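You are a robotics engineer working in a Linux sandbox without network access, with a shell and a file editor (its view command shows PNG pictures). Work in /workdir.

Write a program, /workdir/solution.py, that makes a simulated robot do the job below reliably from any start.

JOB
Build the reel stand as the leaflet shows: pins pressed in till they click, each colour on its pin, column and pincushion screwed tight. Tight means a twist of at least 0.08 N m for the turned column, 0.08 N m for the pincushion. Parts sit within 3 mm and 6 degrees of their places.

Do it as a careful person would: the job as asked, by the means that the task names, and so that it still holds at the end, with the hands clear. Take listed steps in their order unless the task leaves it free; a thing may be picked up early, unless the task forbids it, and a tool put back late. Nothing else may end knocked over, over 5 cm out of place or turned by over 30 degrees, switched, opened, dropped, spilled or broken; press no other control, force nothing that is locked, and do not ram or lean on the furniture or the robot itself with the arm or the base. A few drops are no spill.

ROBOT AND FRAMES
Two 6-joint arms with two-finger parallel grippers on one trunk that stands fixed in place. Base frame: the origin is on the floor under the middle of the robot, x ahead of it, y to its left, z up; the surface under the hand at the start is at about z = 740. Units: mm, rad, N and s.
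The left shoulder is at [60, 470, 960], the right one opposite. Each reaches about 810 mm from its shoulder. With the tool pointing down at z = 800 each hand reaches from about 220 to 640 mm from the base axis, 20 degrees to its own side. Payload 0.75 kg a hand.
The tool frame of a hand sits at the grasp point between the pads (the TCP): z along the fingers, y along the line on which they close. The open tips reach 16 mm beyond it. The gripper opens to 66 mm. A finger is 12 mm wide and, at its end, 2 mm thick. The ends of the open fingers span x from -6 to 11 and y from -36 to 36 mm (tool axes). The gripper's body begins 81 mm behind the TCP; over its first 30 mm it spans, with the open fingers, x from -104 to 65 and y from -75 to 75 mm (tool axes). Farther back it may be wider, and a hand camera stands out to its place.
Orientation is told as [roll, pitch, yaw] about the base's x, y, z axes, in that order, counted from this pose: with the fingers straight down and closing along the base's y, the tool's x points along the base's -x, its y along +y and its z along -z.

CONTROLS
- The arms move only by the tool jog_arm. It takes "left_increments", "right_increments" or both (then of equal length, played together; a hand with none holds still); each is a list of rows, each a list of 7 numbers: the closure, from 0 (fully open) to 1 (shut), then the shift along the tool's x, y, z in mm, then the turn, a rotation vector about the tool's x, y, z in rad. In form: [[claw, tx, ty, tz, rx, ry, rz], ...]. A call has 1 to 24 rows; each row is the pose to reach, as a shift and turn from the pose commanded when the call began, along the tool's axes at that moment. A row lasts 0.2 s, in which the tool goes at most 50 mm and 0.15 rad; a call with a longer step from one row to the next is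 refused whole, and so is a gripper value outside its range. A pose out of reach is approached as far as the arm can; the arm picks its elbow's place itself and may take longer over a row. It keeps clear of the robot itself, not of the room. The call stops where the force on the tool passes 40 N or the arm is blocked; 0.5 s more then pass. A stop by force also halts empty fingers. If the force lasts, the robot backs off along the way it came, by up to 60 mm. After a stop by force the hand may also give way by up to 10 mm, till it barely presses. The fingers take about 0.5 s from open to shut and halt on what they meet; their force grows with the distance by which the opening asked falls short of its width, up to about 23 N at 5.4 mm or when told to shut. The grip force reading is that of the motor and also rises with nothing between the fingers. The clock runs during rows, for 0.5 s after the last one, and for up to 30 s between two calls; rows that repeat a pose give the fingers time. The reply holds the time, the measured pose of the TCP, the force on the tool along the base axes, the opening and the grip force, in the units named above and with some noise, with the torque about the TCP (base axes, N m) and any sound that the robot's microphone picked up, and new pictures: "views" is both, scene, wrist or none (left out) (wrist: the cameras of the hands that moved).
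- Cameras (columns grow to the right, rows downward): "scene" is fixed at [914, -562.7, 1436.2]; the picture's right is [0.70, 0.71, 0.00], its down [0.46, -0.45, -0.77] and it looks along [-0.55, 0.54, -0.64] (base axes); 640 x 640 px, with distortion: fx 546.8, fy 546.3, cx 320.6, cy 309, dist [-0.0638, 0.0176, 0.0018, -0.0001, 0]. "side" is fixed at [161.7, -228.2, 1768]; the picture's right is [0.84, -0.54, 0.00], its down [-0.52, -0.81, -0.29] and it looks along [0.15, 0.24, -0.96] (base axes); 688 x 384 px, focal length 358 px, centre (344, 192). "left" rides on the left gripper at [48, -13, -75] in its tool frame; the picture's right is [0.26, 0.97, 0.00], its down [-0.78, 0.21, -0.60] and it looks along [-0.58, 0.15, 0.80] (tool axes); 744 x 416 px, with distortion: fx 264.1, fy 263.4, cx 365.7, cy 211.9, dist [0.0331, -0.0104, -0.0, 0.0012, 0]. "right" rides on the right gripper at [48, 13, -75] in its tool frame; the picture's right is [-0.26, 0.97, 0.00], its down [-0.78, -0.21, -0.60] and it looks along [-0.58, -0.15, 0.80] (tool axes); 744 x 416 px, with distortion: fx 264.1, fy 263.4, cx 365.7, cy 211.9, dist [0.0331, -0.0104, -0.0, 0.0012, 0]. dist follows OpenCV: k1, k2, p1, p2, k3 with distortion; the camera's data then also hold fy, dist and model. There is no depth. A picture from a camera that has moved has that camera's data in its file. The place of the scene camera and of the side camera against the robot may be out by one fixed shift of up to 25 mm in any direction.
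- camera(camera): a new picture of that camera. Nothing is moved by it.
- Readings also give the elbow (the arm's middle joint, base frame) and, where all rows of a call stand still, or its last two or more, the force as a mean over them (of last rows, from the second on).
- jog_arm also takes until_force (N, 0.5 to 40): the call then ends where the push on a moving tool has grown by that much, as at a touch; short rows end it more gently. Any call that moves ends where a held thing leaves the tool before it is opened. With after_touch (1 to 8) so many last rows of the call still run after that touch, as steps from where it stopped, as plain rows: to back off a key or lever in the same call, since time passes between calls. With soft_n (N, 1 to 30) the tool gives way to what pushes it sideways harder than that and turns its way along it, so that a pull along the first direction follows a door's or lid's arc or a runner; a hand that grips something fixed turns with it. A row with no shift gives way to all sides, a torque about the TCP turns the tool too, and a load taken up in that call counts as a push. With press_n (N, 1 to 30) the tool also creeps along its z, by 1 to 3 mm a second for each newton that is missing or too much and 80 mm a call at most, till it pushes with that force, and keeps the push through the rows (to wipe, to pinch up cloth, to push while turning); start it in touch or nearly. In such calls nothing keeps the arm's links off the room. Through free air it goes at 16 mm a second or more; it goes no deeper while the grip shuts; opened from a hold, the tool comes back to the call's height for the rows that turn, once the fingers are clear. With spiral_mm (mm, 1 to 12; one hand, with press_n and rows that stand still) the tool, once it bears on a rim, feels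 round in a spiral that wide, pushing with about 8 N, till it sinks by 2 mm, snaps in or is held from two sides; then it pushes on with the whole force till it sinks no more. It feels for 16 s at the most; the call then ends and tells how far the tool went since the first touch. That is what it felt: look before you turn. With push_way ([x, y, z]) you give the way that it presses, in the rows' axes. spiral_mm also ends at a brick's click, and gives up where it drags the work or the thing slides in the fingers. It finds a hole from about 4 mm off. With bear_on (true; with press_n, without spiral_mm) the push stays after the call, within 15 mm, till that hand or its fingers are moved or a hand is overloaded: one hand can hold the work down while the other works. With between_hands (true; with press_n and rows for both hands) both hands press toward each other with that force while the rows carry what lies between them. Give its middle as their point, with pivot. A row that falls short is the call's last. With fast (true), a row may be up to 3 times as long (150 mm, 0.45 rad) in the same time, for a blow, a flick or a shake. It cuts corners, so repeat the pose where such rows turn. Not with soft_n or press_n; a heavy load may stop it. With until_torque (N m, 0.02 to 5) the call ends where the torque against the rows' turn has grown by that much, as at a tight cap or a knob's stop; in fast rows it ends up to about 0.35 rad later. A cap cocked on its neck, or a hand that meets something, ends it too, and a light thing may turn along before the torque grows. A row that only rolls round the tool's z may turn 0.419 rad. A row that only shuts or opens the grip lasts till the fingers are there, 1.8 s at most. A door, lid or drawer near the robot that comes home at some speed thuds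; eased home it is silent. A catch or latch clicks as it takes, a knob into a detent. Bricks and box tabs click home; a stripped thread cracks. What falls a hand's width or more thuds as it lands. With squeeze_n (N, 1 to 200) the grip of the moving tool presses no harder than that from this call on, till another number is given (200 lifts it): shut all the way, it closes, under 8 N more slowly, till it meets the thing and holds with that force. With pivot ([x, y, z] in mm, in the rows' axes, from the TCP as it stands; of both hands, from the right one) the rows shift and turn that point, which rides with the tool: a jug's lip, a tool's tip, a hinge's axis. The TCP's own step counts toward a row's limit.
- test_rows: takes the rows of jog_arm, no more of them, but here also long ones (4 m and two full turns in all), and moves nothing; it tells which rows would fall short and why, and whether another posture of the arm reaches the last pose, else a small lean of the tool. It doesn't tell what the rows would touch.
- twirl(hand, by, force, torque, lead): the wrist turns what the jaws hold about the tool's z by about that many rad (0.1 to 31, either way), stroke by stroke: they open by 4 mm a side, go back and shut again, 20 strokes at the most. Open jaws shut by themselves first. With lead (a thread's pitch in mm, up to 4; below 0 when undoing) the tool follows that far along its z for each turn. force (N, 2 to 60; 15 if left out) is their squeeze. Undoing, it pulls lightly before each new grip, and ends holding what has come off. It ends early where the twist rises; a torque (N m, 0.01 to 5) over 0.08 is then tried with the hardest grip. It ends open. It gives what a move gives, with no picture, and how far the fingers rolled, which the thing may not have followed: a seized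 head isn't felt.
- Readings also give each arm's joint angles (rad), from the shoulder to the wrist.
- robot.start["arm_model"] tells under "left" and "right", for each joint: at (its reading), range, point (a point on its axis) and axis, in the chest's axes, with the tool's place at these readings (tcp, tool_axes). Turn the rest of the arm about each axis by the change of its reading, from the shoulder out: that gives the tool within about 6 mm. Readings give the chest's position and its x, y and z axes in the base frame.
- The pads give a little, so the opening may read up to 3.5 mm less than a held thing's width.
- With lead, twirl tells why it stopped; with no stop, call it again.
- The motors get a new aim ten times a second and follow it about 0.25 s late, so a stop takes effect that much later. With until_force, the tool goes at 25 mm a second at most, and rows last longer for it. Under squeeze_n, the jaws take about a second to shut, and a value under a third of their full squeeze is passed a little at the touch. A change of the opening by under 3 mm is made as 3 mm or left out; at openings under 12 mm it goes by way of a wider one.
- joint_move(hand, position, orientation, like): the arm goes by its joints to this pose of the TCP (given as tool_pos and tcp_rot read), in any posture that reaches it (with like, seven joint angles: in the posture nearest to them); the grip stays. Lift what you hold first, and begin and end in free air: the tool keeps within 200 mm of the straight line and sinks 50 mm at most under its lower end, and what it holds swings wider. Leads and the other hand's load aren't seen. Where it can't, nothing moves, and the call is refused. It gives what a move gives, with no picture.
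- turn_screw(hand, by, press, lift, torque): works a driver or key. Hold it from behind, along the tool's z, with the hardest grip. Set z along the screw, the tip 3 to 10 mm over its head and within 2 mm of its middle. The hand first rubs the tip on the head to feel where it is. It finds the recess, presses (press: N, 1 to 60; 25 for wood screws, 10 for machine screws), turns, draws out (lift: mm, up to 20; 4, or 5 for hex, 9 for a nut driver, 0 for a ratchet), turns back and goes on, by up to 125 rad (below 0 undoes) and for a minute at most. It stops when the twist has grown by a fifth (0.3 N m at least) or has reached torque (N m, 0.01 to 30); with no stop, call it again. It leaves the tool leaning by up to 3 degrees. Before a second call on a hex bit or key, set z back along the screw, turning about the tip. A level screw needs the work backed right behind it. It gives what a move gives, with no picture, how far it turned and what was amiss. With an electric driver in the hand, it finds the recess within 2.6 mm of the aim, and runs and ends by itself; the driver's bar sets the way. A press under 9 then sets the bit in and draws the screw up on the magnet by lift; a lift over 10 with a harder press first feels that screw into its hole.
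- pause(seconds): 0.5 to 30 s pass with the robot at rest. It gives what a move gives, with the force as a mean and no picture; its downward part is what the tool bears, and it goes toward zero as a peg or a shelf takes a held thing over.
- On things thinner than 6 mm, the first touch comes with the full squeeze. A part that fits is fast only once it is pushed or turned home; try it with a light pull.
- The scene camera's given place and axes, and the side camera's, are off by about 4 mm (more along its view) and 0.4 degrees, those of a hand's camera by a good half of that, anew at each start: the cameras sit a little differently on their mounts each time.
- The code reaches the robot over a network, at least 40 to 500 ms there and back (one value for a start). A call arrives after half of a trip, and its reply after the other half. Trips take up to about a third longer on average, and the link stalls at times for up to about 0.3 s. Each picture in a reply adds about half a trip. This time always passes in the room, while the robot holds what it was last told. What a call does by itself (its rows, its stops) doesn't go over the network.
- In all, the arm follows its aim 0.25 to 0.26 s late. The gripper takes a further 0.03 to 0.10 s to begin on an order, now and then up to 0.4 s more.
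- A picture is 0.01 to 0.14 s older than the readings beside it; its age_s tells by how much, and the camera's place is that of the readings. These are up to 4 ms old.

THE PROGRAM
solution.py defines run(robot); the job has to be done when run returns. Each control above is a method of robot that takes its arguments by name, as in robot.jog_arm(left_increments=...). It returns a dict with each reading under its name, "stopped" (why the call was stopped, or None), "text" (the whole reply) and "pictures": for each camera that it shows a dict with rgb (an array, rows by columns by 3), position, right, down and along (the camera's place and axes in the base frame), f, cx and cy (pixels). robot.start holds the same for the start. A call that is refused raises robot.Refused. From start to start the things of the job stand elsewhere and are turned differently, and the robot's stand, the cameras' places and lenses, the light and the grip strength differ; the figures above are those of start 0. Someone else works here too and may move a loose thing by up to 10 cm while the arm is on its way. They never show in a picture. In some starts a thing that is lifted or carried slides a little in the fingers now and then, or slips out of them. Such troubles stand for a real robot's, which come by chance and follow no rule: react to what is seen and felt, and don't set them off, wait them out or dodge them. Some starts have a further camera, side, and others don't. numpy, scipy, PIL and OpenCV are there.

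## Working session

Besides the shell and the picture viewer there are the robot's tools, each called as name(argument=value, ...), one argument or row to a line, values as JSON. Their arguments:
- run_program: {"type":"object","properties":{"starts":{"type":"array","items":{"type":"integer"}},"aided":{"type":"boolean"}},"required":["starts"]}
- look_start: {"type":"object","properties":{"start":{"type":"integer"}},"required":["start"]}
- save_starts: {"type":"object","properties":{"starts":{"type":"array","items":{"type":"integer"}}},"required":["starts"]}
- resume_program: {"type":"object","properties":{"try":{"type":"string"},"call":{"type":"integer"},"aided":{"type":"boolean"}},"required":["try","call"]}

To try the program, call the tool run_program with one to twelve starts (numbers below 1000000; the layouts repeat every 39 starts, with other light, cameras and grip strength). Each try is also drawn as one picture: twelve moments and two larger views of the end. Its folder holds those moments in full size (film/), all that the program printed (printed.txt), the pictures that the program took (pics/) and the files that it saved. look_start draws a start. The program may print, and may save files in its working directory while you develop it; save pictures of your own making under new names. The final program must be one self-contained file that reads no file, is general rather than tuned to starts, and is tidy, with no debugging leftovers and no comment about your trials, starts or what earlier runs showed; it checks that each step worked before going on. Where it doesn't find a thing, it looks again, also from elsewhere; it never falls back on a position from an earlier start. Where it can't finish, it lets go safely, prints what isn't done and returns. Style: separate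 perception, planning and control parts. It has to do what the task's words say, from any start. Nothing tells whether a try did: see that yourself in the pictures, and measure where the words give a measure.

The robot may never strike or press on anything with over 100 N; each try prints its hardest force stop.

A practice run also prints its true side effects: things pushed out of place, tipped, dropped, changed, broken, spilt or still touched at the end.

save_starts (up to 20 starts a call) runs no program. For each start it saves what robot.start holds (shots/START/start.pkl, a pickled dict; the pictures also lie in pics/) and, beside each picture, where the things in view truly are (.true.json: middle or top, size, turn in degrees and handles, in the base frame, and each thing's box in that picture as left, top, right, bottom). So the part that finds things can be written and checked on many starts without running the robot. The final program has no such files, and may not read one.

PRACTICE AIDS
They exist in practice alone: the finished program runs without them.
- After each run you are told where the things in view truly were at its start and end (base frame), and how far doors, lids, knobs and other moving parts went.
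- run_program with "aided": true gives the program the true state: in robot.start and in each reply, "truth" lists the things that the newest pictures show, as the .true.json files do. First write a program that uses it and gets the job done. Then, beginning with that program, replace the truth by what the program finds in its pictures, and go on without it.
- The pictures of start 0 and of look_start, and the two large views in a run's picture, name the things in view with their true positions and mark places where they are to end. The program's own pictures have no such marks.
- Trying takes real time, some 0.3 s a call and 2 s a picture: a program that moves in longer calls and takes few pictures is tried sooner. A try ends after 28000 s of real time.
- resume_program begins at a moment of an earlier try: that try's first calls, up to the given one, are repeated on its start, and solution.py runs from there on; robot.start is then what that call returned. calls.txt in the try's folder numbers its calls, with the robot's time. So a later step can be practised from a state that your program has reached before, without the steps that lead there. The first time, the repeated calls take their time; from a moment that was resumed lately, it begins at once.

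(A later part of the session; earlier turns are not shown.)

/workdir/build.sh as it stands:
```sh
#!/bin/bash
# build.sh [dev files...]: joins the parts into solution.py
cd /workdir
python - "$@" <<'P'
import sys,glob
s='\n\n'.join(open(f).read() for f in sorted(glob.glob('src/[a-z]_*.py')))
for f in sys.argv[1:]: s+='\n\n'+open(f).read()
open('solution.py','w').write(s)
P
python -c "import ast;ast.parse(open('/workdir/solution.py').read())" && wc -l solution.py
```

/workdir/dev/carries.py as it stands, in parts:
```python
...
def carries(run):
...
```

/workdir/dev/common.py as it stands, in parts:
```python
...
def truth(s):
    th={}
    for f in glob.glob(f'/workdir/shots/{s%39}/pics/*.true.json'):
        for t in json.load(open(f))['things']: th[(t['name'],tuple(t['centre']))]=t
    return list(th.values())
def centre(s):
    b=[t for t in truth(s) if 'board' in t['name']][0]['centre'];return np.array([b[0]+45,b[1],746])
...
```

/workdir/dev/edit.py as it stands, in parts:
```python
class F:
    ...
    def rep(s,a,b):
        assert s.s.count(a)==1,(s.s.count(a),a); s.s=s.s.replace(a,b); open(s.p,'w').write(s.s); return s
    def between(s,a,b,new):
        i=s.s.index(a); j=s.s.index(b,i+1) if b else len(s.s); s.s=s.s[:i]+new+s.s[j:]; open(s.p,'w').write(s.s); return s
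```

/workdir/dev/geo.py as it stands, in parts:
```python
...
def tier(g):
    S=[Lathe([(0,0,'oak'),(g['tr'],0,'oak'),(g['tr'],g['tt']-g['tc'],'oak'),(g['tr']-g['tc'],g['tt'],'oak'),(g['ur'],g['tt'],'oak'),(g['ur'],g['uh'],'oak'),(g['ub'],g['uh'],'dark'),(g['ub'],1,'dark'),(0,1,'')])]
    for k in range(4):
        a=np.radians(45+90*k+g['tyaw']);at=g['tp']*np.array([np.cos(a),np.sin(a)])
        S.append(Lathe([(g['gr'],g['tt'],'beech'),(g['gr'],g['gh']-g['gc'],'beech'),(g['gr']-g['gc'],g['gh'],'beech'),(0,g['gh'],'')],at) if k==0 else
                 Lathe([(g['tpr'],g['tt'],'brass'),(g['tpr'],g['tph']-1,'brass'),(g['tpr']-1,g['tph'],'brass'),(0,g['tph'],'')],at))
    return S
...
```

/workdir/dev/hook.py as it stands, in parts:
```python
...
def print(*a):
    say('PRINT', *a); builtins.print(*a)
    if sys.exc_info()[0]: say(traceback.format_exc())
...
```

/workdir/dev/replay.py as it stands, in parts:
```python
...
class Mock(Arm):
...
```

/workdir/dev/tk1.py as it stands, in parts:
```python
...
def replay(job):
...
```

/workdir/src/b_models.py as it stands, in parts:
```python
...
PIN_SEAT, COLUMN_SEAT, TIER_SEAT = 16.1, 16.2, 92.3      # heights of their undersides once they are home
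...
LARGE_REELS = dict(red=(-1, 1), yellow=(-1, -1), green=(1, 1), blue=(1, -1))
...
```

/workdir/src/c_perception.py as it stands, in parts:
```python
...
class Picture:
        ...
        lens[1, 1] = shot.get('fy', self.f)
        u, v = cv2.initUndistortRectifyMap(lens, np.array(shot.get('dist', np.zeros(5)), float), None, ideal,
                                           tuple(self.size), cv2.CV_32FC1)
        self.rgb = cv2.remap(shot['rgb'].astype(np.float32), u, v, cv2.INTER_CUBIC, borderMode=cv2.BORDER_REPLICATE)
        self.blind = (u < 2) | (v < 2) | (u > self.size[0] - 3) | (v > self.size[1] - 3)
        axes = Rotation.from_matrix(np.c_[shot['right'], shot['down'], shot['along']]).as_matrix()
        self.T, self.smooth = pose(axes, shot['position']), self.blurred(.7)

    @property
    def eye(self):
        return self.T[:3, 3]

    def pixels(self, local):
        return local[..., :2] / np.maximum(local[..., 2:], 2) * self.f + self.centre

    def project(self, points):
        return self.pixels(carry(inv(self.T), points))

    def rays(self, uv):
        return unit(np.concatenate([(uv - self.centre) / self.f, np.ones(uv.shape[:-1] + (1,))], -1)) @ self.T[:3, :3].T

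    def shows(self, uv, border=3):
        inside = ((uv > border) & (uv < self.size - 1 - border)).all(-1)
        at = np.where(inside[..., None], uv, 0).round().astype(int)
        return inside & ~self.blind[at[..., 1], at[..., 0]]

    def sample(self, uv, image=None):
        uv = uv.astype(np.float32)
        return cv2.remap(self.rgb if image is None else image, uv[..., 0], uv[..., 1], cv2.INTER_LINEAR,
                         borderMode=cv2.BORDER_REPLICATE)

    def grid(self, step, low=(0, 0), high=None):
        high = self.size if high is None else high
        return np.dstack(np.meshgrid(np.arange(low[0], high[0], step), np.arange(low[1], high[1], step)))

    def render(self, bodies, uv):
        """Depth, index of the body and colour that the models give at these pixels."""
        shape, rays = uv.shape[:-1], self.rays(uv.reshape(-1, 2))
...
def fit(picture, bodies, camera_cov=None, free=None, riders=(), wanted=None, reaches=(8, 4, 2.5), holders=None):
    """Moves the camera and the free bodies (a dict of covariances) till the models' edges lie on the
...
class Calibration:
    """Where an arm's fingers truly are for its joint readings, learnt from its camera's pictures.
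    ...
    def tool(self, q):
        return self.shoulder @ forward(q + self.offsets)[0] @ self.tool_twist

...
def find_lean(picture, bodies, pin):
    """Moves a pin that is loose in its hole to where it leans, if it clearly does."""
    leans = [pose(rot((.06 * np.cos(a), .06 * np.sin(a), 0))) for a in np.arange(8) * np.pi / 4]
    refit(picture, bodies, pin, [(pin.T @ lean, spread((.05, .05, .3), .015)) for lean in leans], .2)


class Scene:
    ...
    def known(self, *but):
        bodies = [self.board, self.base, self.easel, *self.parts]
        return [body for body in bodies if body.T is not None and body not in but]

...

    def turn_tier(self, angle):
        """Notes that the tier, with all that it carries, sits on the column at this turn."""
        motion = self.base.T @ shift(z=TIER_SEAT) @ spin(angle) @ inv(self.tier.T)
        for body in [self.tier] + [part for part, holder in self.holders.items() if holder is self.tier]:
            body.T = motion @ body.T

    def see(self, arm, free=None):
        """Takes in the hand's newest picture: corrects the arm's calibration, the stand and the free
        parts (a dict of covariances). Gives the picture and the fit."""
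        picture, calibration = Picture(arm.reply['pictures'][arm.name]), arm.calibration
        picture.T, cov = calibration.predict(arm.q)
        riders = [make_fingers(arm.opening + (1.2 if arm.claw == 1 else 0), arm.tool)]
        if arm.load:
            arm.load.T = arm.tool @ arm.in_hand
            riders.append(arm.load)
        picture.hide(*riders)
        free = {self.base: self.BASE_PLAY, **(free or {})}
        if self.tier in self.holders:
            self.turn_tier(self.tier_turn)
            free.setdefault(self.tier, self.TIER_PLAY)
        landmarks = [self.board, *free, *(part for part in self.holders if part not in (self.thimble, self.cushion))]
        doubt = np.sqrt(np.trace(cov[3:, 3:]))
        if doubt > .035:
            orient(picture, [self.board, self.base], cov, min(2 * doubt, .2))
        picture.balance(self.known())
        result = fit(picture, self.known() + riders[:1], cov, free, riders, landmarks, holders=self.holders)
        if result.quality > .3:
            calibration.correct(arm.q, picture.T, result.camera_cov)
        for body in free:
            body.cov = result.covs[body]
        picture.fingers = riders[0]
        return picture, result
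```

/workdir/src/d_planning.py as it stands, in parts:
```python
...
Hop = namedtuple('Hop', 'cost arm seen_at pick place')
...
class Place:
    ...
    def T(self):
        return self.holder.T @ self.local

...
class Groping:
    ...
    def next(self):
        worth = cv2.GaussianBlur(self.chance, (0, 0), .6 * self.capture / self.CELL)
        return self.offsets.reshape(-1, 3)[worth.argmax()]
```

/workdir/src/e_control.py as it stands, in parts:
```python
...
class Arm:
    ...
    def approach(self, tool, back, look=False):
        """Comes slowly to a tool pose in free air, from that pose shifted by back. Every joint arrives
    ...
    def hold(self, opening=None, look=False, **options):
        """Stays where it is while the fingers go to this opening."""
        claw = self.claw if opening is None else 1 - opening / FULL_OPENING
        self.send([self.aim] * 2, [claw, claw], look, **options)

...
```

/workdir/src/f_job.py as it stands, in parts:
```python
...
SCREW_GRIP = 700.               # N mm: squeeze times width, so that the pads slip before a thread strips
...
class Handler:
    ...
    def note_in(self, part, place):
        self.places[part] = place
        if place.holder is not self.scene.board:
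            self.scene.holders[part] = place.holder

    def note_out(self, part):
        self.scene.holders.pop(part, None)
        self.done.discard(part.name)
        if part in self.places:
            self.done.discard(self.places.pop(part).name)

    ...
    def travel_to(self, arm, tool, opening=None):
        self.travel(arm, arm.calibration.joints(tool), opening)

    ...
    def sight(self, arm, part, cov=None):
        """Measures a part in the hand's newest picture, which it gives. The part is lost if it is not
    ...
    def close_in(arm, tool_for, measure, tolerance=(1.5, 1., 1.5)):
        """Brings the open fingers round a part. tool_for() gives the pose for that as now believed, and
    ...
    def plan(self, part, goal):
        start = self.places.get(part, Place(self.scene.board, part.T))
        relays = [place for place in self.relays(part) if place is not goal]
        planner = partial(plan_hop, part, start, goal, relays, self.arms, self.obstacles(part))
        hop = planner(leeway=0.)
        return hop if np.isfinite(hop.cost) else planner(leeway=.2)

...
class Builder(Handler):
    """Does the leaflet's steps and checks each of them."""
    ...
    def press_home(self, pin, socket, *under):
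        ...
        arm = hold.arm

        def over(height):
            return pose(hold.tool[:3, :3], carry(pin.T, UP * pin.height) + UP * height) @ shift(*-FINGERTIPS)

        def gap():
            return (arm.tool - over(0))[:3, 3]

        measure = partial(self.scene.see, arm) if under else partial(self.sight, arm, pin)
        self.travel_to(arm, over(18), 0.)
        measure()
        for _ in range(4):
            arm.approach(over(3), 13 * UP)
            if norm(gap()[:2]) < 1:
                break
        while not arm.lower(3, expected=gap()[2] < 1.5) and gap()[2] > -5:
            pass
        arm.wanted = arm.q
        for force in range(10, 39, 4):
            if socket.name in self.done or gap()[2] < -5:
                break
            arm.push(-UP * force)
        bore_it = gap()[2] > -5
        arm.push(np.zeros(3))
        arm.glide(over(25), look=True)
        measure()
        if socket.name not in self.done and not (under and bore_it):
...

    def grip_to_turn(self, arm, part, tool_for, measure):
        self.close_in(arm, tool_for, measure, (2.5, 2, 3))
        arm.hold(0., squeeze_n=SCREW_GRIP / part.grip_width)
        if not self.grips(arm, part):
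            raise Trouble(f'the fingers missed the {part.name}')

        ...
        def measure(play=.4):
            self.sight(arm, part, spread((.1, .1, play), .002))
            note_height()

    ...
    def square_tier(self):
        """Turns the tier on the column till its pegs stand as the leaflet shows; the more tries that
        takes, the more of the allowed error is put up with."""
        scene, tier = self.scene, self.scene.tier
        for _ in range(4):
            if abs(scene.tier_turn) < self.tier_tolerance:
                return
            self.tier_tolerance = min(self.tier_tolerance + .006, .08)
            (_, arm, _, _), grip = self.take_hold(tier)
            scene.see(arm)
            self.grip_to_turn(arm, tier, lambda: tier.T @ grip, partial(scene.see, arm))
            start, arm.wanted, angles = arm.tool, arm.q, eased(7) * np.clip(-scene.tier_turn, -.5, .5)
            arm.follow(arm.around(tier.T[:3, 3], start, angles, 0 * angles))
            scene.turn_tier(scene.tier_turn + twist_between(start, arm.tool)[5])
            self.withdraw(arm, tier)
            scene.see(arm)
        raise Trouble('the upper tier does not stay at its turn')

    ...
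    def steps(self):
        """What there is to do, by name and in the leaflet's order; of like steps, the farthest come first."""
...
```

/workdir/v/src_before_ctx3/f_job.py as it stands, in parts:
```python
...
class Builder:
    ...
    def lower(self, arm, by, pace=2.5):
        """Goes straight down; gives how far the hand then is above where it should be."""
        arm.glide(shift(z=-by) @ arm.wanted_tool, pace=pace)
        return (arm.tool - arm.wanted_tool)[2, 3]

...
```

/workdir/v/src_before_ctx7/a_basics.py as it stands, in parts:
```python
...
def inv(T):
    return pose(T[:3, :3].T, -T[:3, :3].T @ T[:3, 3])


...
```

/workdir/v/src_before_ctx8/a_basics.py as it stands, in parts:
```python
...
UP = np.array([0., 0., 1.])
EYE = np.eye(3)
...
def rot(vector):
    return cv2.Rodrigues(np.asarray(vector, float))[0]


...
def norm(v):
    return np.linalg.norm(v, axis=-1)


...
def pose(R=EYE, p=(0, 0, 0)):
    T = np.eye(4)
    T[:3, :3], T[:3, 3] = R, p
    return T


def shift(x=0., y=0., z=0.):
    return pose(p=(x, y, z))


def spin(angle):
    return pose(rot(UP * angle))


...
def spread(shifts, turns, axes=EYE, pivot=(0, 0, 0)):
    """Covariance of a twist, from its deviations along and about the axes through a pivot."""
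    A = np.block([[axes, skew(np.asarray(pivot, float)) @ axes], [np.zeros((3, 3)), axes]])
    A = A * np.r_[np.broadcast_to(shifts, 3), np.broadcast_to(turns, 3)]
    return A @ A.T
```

```bash
cd /workdir && cat > /tmp/e.py <<'E'
exec(open('/workdir/dev/edit.py').read())
p=F('c_perception.py')
p.rep('''    def turn_tier(self, angle):
        """Notes that the tier, with all that it carries, sits on the column at this turn."""
        motion = self.base.T @ shift(z=TIER_SEAT) @ spin(angle) @ inv(self.tier.T)
        for body in [self.tier] + [part for part, holder in self.holders.items() if holder is self.tier]:
            body.T = motion @ body.T
''','''    @property
    def turntable(self):
        """The tier and all that it carries."""
        return [self.tier] + [part for part, holder in self.holders.items() if holder is self.tier]

    def turn_tier(self, angle):
        """Notes that the tier sits on the column at this turn."""
        motion = self.base.T @ shift(z=TIER_SEAT) @ spin(angle) @ inv(self.tier.T)
        for body in self.turntable:
            body.T = motion @ body.T

    def find_turn(self, picture):
        """The tier turns at a touch: tries it at other turns too, and keeps one that fits clearly better."""
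        start, trials = self.tier_turn, []
        for change in (0, -.11, .11, -.22, .22):
            self.turn_tier(start + change)
            result = fit(picture, self.known() + [picture.fingers], free={self.tier: spread(.1, (.001, .001, .05))},
                         wanted=self.turntable, reaches=(6, 3), holders=self.holders)
            score = (result.quality - .35) * sum(result.counts.values())
            trials.append((score - 15, self.tier_turn) if change else (score, start))
        self.turn_tier(max(trials)[1])
''')
p.rep('''        picture.fingers = riders[0]
        return picture, result''','''        picture.fingers = riders[0]
        if self.tier in self.holders and result.counts[self.tier] > 10:
            self.find_turn(picture)
        return picture, result''')
j=F('f_job.py')
j.rep('''    def grip_to_turn(self, arm, part, tool_for, measure):
        self.close_in(arm, tool_for, measure, (2.5, 2, 3))
        arm.hold(0., squeeze_n=SCREW_GRIP / part.grip_width)
''','''    def grip_to_turn(self, arm, part, tool_for, measure):
        self.close_in(arm, tool_for, measure, (2.5, 2, 3))
        arm.hold(0., look=part.keyed, squeeze_n=SCREW_GRIP / part.grip_width)
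''')
j.rep('''partial(scene.see, arm))
            start, arm.wanted''','''partial(scene.see, arm))
            scene.see(arm)
            start, arm.wanted''')
j.between('''        measure = partial(self.scene.see, arm) if under''','''        arm.wanted = arm.q
        for force''','''        def measure():
            picture = self.scene.see(arm)[0] if under else self.sight(arm, pin)
            if not under and any(other.troubled for other in self.arms):
                find_lean(picture, self.scene.known() + [picture.fingers], pin)

        self.travel_to(arm, over(18), 0.)
        measure()
        for _ in range(6):
            arm.approach(over(3), 13 * UP)
            if norm(gap()[:2]) < 1:
                while not arm.lower(3, expected=gap()[2] < 1.5) and gap()[2] > -5:
                    pass
                if abs(gap() @ arm.tool[:3, 1]) < 1.5 and gap()[2] > -5:
                    break
''')
E
python /tmp/e.py && ./build.sh && sed -n 1,200p dev/mock.py | cut -c1-220
```

```text
2269 solution.py
"""Offline mock robot: python dev/mock.py LAYOUT [events]; events like slip:pin1 move:column pop skip:a:b"""
import os,sys
os.environ['OMP_NUM_THREADS']=os.environ['OPENBLAS_NUM_THREADS']='1'
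import glob,json,pickle
S=int(sys.argv[1]); EV=sys.argv[2:]
os.makedirs(f'/tmp/mock/m_start{S}',exist_ok=True); os.chdir(f'/tmp/mock/m_start{S}'); os.system('rm -rf *')
for _f in sorted(glob.glob('/workdir/src/[a-z]_*.py'))+['/workdir/dev/hook.py']: exec(compile(open(_f).read(),_f,'exec'))
TIME_CAP=1e9
class Robot:
    class Refused(Exception): pass
    def __init__(s):
        st=pickle.load(open(f'/workdir/shots/{S%39}/start.pkl','rb')); th={}
        for f in glob.glob(f'/workdir/shots/{S%39}/pics/*.true.json'):
            for t in json.load(open(f))['things']: th[(t['name'],tuple(t['centre']))]=t
        th=list(th.values()); b=[t for t in th if 'board' in t['name']][0]; s.b=b['centre']; s.O=np.array([b['centre'][0]+45,b['centre'][1],746.])
        s.sc=Scene(); s.sc.easel.T=shift(220,0,0); s.st=st; s.t=0; s.heard=None; s.latched=set(); s.thread={}; s.twist=0; s.ev=list(EV)
        for p in s.sc.parts:
            t=[t for t in th if true_name(p) in t['name']][0]; th.remove(t); c=t['centre']-s.O
            R=rot(UP*np.radians(t['yaw']+90))@(rot((0,np.pi/2,0)) if t['tilt']>45 else EYE)
            p.T=pose(R,c-R@UP*p.height/2)
            if t['tilt']<45: p.T[2,3]=0 if p.T[2,3]>-3 else -6
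        s.A={}
        for h,side in (('left',-1),('right',1)):
            sh=pose(np.transpose(st['chest axes']),st['chest position'])@shift(*st['arm_model'][h]['point'][1])
            q=np.delete(st[h+'_joint angles'],2)*(side,1,1,side,1,side)
            s.A[h]=dict(sh=shift(*-s.O)@sh,q=q,aim=q,way=np.zeros(6),side=side,open=66.,load=None,pressed=0)
        s.start={**st,**s.reply(['left','right','scene'])}
    def tool(s,a): return a['sh']@forward(a['q'])[0]
    def shot(s,name):
        d={k:v for k,v in s.st['pictures'][name].items() if k not in('dist','fy')}; bodies=s.sc.known()
        if name!='scene':
            a=s.A[name]; T=shift(*s.O)@s.tool(a)@camera_mount(a['side']); bodies.append(make_fingers(a['open']+(1.2 if a['load'] else 0),s.tool(a)))
            d.update(right=T[:3,0],down=T[:3,1],along=T[:3,2],position=T[:3,3])
        P=Picture(d); P.T=shift(*-s.O)@P.T; uv=P.grid(1).astype(float)
        c=P.render(bodies,uv[::2,::2]+.5)[2].astype(np.float32); c=cv2.resize(c,tuple(P.size),interpolation=cv2.INTER_LINEAR)
        m=np.abs(cv2.Laplacian(c,-1)).max(2)>6; c[m]=P.render(bodies,uv[m])[2]
        d['rgb']=np.clip(cv2.GaussianBlur(c,(0,0),.8),0,255).astype(np.uint8); return d
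    def reply(s,views=(),stopped=None):
        r=dict(time=s.t,stopped=stopped,heard=s.heard,pictures={v:s.shot(v) for v in views}); s.heard=None
        for h,a in s.A.items():
            T=shift(*s.O)@s.tool(a); sd=a['side']
            r.update({h+'_tool_pos':T[:3,3],h+'_tcp_rot':Rotation.from_matrix(T[:3,:3]@DOWN).as_euler('xyz'),h+'_opening':round(a['open'],1),h+'_contact_force':np.zeros(3),
                      h+'_ft_torque':[0,0,s.twist],h+'_joint angles':np.insert(a['q']*(sd,1,1,sd,1,sd),2,0)})
        r['truth']=[dict(name=true_name(p),centre=p.middle+s.O,tilt=round(np.degrees(np.arccos(np.clip(p.T[2,2],-1,1)))),yaw=np.degrees(np.arctan2(p.T[1,0],p.T[0,0]))-90) for p in s.sc.parts]+[dict(name='board',centre=s.
        return r
    def seats(s,p):
        if p.slim: return [(np.array(at,float),0,12) for at in HOLDERS]+[(socket_at(c),PIN_SEAT+(0 if p in s.latched else 1.5),24.7) for c in LARGE_REELS.values()]
        sc=s.sc
        if p is sc.column: return [(np.zeros(2),COLUMN_SEAT+s.thread.get(p,4),27.8)]
        if p is sc.tier: return [(np.zeros(2),TIER_SEAT,139.2)]
        if p is sc.cushion: return [(np.zeros(2),TIER_SEAT+HUB_TOP+s.thread.get(p,4),139.2)]
        if p.radius>15: return [(socket_at(c),24.7,73.1) for c in LARGE_REELS.values()]
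        return [(carry(sc.tier.T,[*peg_at(c),0])[:2],sc.tier.T[2,3]+4.7,sc.tier.T[2,3]+(17.1 if p.shiny else 25.3)) for c in LARGE_REELS.values()]
    def support(s,p):
        sk=carry(p.T,p.skin); low=sk[:,2].min(); foot=(p.T if p.T[2,2]>0 else p.flipped(p.T))[:3,3]
        for at,seat,top in s.seats(p):
            d=norm(foot[:2]-at)
            if abs(p.T[2,2])>.9 and d<7: return (foot[2],seat,at) if d<1.3 or getattr(p,'inside',0) else (foot[2],top,None)
        return low,float(floor_at(p.middle)),None
    def drop(s,p):
        low,z,at=s.support(p); p.inside=0
        if abs(p.T[2,2])>.9:
            if p.T[2,2]<0 and p.two_way: p.T=p.flipped(p.T)
            p.T=aligned(p.T,UP*np.sign(p.T[2,2])); p.T[2,3]=z+(p.T[2,2]<0)*p.height
            if at is not None: p.T[:2,3]=at
        else: p.T=shift(z=z-low)@p.T
    def event(s,name):
        if name in s.ev: s.ev.remove(name); say('EVENT',name); return True
    def step(s,h,aim,claw):
        a=s.A[h]; d=aim-a['aim']; a['way']=np.where(np.abs(d)>1e-6,np.sign(d),a['way']); a['aim']=aim; reach=norm(forward(aim)[0][:2,3])/1000
        before=s.tool(a); free=aim+[0,.042*reach,.006,0,.002,0]; fr=np.array([.004,.024*reach,.004,.001,.002,.003])
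        a['free']=np.clip(a.get('free',free),free-fr,free+fr); a['q']=a['free']; T=s.tool(a); p=a['load']; pen=0; s.twist=0
        if p in s.thread:
            turn=-twist_between(before,T)[5]/2/np.pi; s.thread[p]=max(s.thread[p]-turn,0); s.twist=.3*(s.thread[p]==0); p.inside=1; s.drop(p)
        elif p:
            old=p.T; p.T=T@a['held']; low,z,at=s.support(p); pen=z-low
            p.inside=at is not None and low<[t for q,_,t in s.seats(p) if np.allclose(q,at)][0]
            if pen>0 and at is not None and p in (s.sc.column,s.sc.cushion): s.thread[p]=4.
            if p.inside and p.radius>15 and p.two_way and s.event('pop'): s.heard='pop'; s.latched={q for q in s.latched if norm(q.T[:2,3]-at)>5}
            if low>50 and not p.inside and s.event('slip:'+p.name.replace(' ','')):
                R=rot(UP*.6)@rot((0,np.pi/2,0)) if p.can_lie else EYE; p.T=pose(R,[-110,-100*a['side'],30]); s.drop(p); a['load']=None; a['open']=0; return 'the held thing left the tool'
        elif claw==1 and a['open']==0:
            tip=carry(T,FINGERTIPS)
            for q in s.sc.pins:
                top=carry(q.T,UP*57)
                if norm((tip-top)[:2])<12 and tip[2]<top[2]:
                    pen=top[2]-tip[2]
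                    if pen>6 and q not in s.latched: s.latched.add(q); s.heard='snap'; s.drop(q)
        if pen>0:
            a['q']=inverse(inv(a['sh'])@shift(z=pen)@T); T=s.tool(a)
            if p: p.T=T@a['held']
        want=66*(1-claw)
        if p and want>a['open']+1: a['load']=None; s.drop(p)
        if not a['load']:
            for q in s.sc.parts if want<a['open'] else []:
                loc=inv(T)@q.T; g=carry(loc,UP*q.grip_height); g2=carry(loc,UP*(q.height-q.grip_height))
                if min(norm(g-PAD),norm(g2-PAD) if q.two_way else 99)<9 and want<q.grip_width<a['open']+1:
                    a['load'],a['held']=q,shift(y=-g[1])@loc; want=q.grip_width-1.2; q.inside=s.support(q)[2] is not None
            a['open']=want
    def jog_arm(s,views='none',squeeze_n=None,**k):
        (key,rows),=k.items(); h=key.split('_')[0]; a=s.A[h]; T0=forward(a['aim'])[0]; last=np.zeros(6); stopped=None
        assert len(rows)<=24
        for r in rows:
            r=np.array(r); T=T0@pose(rot(r[4:]),r[1:4]); tw=twist_between(forward(a['aim'])[0],T)
            if norm(tw[:3])>50 or norm(tw[3:])>.15 or not 0<=r[0]<=1 or not np.isfinite(r).all(): raise s.Refused('step too long')
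            aim=inverse(T); s.t+=.2
            if not np.isfinite(aim).all(): stopped='out of reach'
            else: stopped=s.step(h,aim,r[0])
            if stopped: a['aim']=a['q']; break
        for p in s.sc.parts:
            if 50<norm(p.middle-s.tool(a)[:3,3])<110 and a['open']<66 and abs(a['open']-opening_for(p))<.2 and not a['load'] and s.event('move:'+p.name.replace(' ','')): p.T=shift(-40 if p.T[0,3]>-60 else 50,-60*np.sign(
        s.t+=1; return s.reply([h] if views=='wrist' else [],stopped)
    def joint_move(s,hand,position,orientation):
        a=s.A[hand]; s.step(hand,inverse(inv(a['sh'])@pose(Rotation.from_euler('xyz',orientation).as_matrix()@DOWN,position-s.O)),1. if a['load'] else 1-a['open']/66); return s.reply()
    def camera(s,camera): return dict(pictures={camera:s.shot(camera)})
R=Robot()
def experiment(robot):
    b=Builder(robot); names=list(b.steps())
    for e in EV:
        if e.startswith('skip:'): i,j=map(int,e.split(':')[1:]); b.done|=set(names[i:j])
    b.build(); print('UNDONE',b.undone(),'events left',R.ev)
run(R)
builtins.print({p.name:p.T[:3,3].round().tolist() for p in R.sc.parts})
```

```bash
cd /workdir && sed -i "s/r=dict(time=s.t,stopped=stopped,/r=dict(text='',time=s.t,stopped=stopped,/" dev/mock.py && cat > dev/plans.py <<'E'
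"""planning only, on all layouts, with random joint offsets"""
exec(open('/workdir/dev/replay.py').read())
def true_name(part): return 'reel pin' if part.name.startswith('pin ') else ('large reel' if part.radius > 15 else 'small reel') if 'reel' in part.name else part.name
for S in map(int,sys.argv[1:]):
    rng=np.random.default_rng(S); h=Builder(None); sc=h.scene; th=truth(S); O=centre(S); sc.easel.T=shift(220,0,0)
    for p in rng.permutation(sc.parts):
        t=[t for t in th if true_name(p) in t['name']][0]; th.remove(t); c=t['centre']-O
        R=rot(UP*np.radians(t['yaw']+90))@(rot((0,np.pi/2,0)) if t['tilt']>45 else EYE)
        p.T=pose(R,c-R@UP*p.height/2)
        if p.slim: h.places[p]=min(h.holders,key=lambda q:norm(q.T[:3,3]-p.T[:3,3]))
    for name,side in (('left',-1),('right',1)):
        a=Mock(); a.name,a.troubled=name,[]; a.calibration=Calibration(shift(*np.array([60,-470*side,960])-O),side); a.calibration.x[:6]=rng.normal(size=6)*[.012,.01,.01,.04,.04,.04]; h.arms.append(a)
    o=f'{S}:'; t0=time.time()
    large=sorted(LARGE_REELS,key=lambda c:(-LARGE_REELS[c][0],LARGE_REELS[c][1]))
    for k,name in enumerate(list(h.steps())):
        if name.startswith('pin for'):
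            goal=h.sockets[large[k-2]]; part=min([p for p in sc.pins if h.places.get(p) not in h.sockets.values()],key=lambda p:h.plan(p,goal).cost)
        else:
            part=next((p for p in sc.parts if p.name==name),None)
            if part is None: continue
            goal=h.goals[part]
        hops=0; first=None
        while h.places.get(part) is not goal and hops<5:
            hop=h.plan(part,goal); hops+=1; first=first or hop.cost
            if not np.isfinite(hop.cost): hop=Hop(np.inf,None,None,None,goal)
            h.note_out(part); part.T=hop.place.T
            if hop.place.entry: h.note_in(part,hop.place)
        o+=f" {name[:3]}{'*'*(hops-1)}{first-2*hops:.0f}" if first-2*hops>1.5 or hops>1 else ''
    print(o,f'({time.time()-t0:.0f}s)',flush=True)
E
(python dev/plans.py $(seq 0 2 38) > /tmp/p0.txt 2>&1 &) ; timeout 570 python dev/plans.py $(seq 1 2 37) > /tmp/p1.txt 2>&1; sort -n /tmp/p0.txt /tmp/p1.txt
```

```text
0: pin*1 pin2 pin*1 gre2 yel2 pin2 (32s)
1: pin*1 pin2 pin3 gre2 yel2 pin2 (28s)
2: pin2 pin4 pin3 blu*0 (31s)
3: pin*1 pin2 pin2 blu*0 gre2 yel2 ora2 pur5 pin2 (32s)
4: pin*1 pin*2 pin*1 col2 blu2 yel*0 pin2 (33s)
5: pin*1 pin2 pin*1 blu*0 thi*4 pin2 (38s)
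6: pin*1 pin2 pin3 gre2 yel2 thi2 pin2 (27s)
7: pin*1 pin2 pin3 gre2 yel2 pin4 pin2 (26s)
8: pin2 col3 ora3 pin3 (24s)
9: pin*1 pin2 pin*1 yel2 pin2 (30s)
10: pin*1 pin2 pin3 yel2 pin2 (33s)
11: pin*1 pin2 pin3 yel2 pin2 (35s)
12: pin2 blu2 pin2 (30s)
13: pin2 pin*1 pin*1 gre2 (37s)
14: pin*1 pin2 pin*1 blu*0 gre2 pin2 (34s)
15: pin*1 pin2 pin3 pin2 (29s)
16: pin*1 pin2 pin*1 blu*0 pur4 pin2 (35s)
17: pin2 pin*3 pin3 thi*5 (37s)
18: pin*1 pin*1 pin*3 (39s)
19: pin*1 pin*1 (36s)
20: pin2 pin*1 blu*0 (40s)
21: pin2 pin2 (34s)
22: pin2 col3 pin3 (21s)
23: pin*1 col2 blu*0 pin2 (22s)
24: pin*0 col2 pin2 (24s)
25: pin*1 pin*2 pin*1 col2 blu*0 gre2 yel*0 pin2 (26s)
26: pin*1 pin*2 pin*1 col2 blu*0 gre3 ora3 pin2 (24s)
27: pin4 pin4 blu*0 (30s)
28: pin*1 pin2 pin2 blu*0 gre2 pin3 pin2 (34s)
29: pin*0 col2 blu*0 pin4 (28s)
30: pin*1 pin*2 pin*1 col2 blu*0 pin2 (27s)
31: pin*1 pin*2 pin*1 col2 blu*0 gre3 yel*0 pin2 (32s)
32: pin*1 pin2 pin*1 gre2 yel2 pin2 (34s)
33: pin*1 pin*2 pin*1 col2 blu*1 pin2 (31s)
34: pin2 col3 upp*1 pin3 (30s)
35: pin2 col3 thi2 pin3 (23s)
```

```bash
cd /workdir; ls; wc -l src/*.py solution.py; ./build.sh; python dev/names.py; nproc
```

```text
build.sh
dev
mon.sh
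pics
runs
shots
solution.py
src
start0
tools_m.py
v
    89 src/a_basics.py
   334 src/b_models.py
   746 src/c_perception.py
   291 src/d_planning.py
   183 src/e_control.py
   616 src/f_job.py
  2269 solution.py
  4528 total
2269 solution.py
unused ['run']
unused methods/attrs []
unknown attrs ['BASE_PLAY', 'CELL', 'LASTING', 'LOCAL', 'TIER_PLAY', 'arc', 'arm', 'seen_at']
long lines [898, 903, 1294, 2221]
2
```

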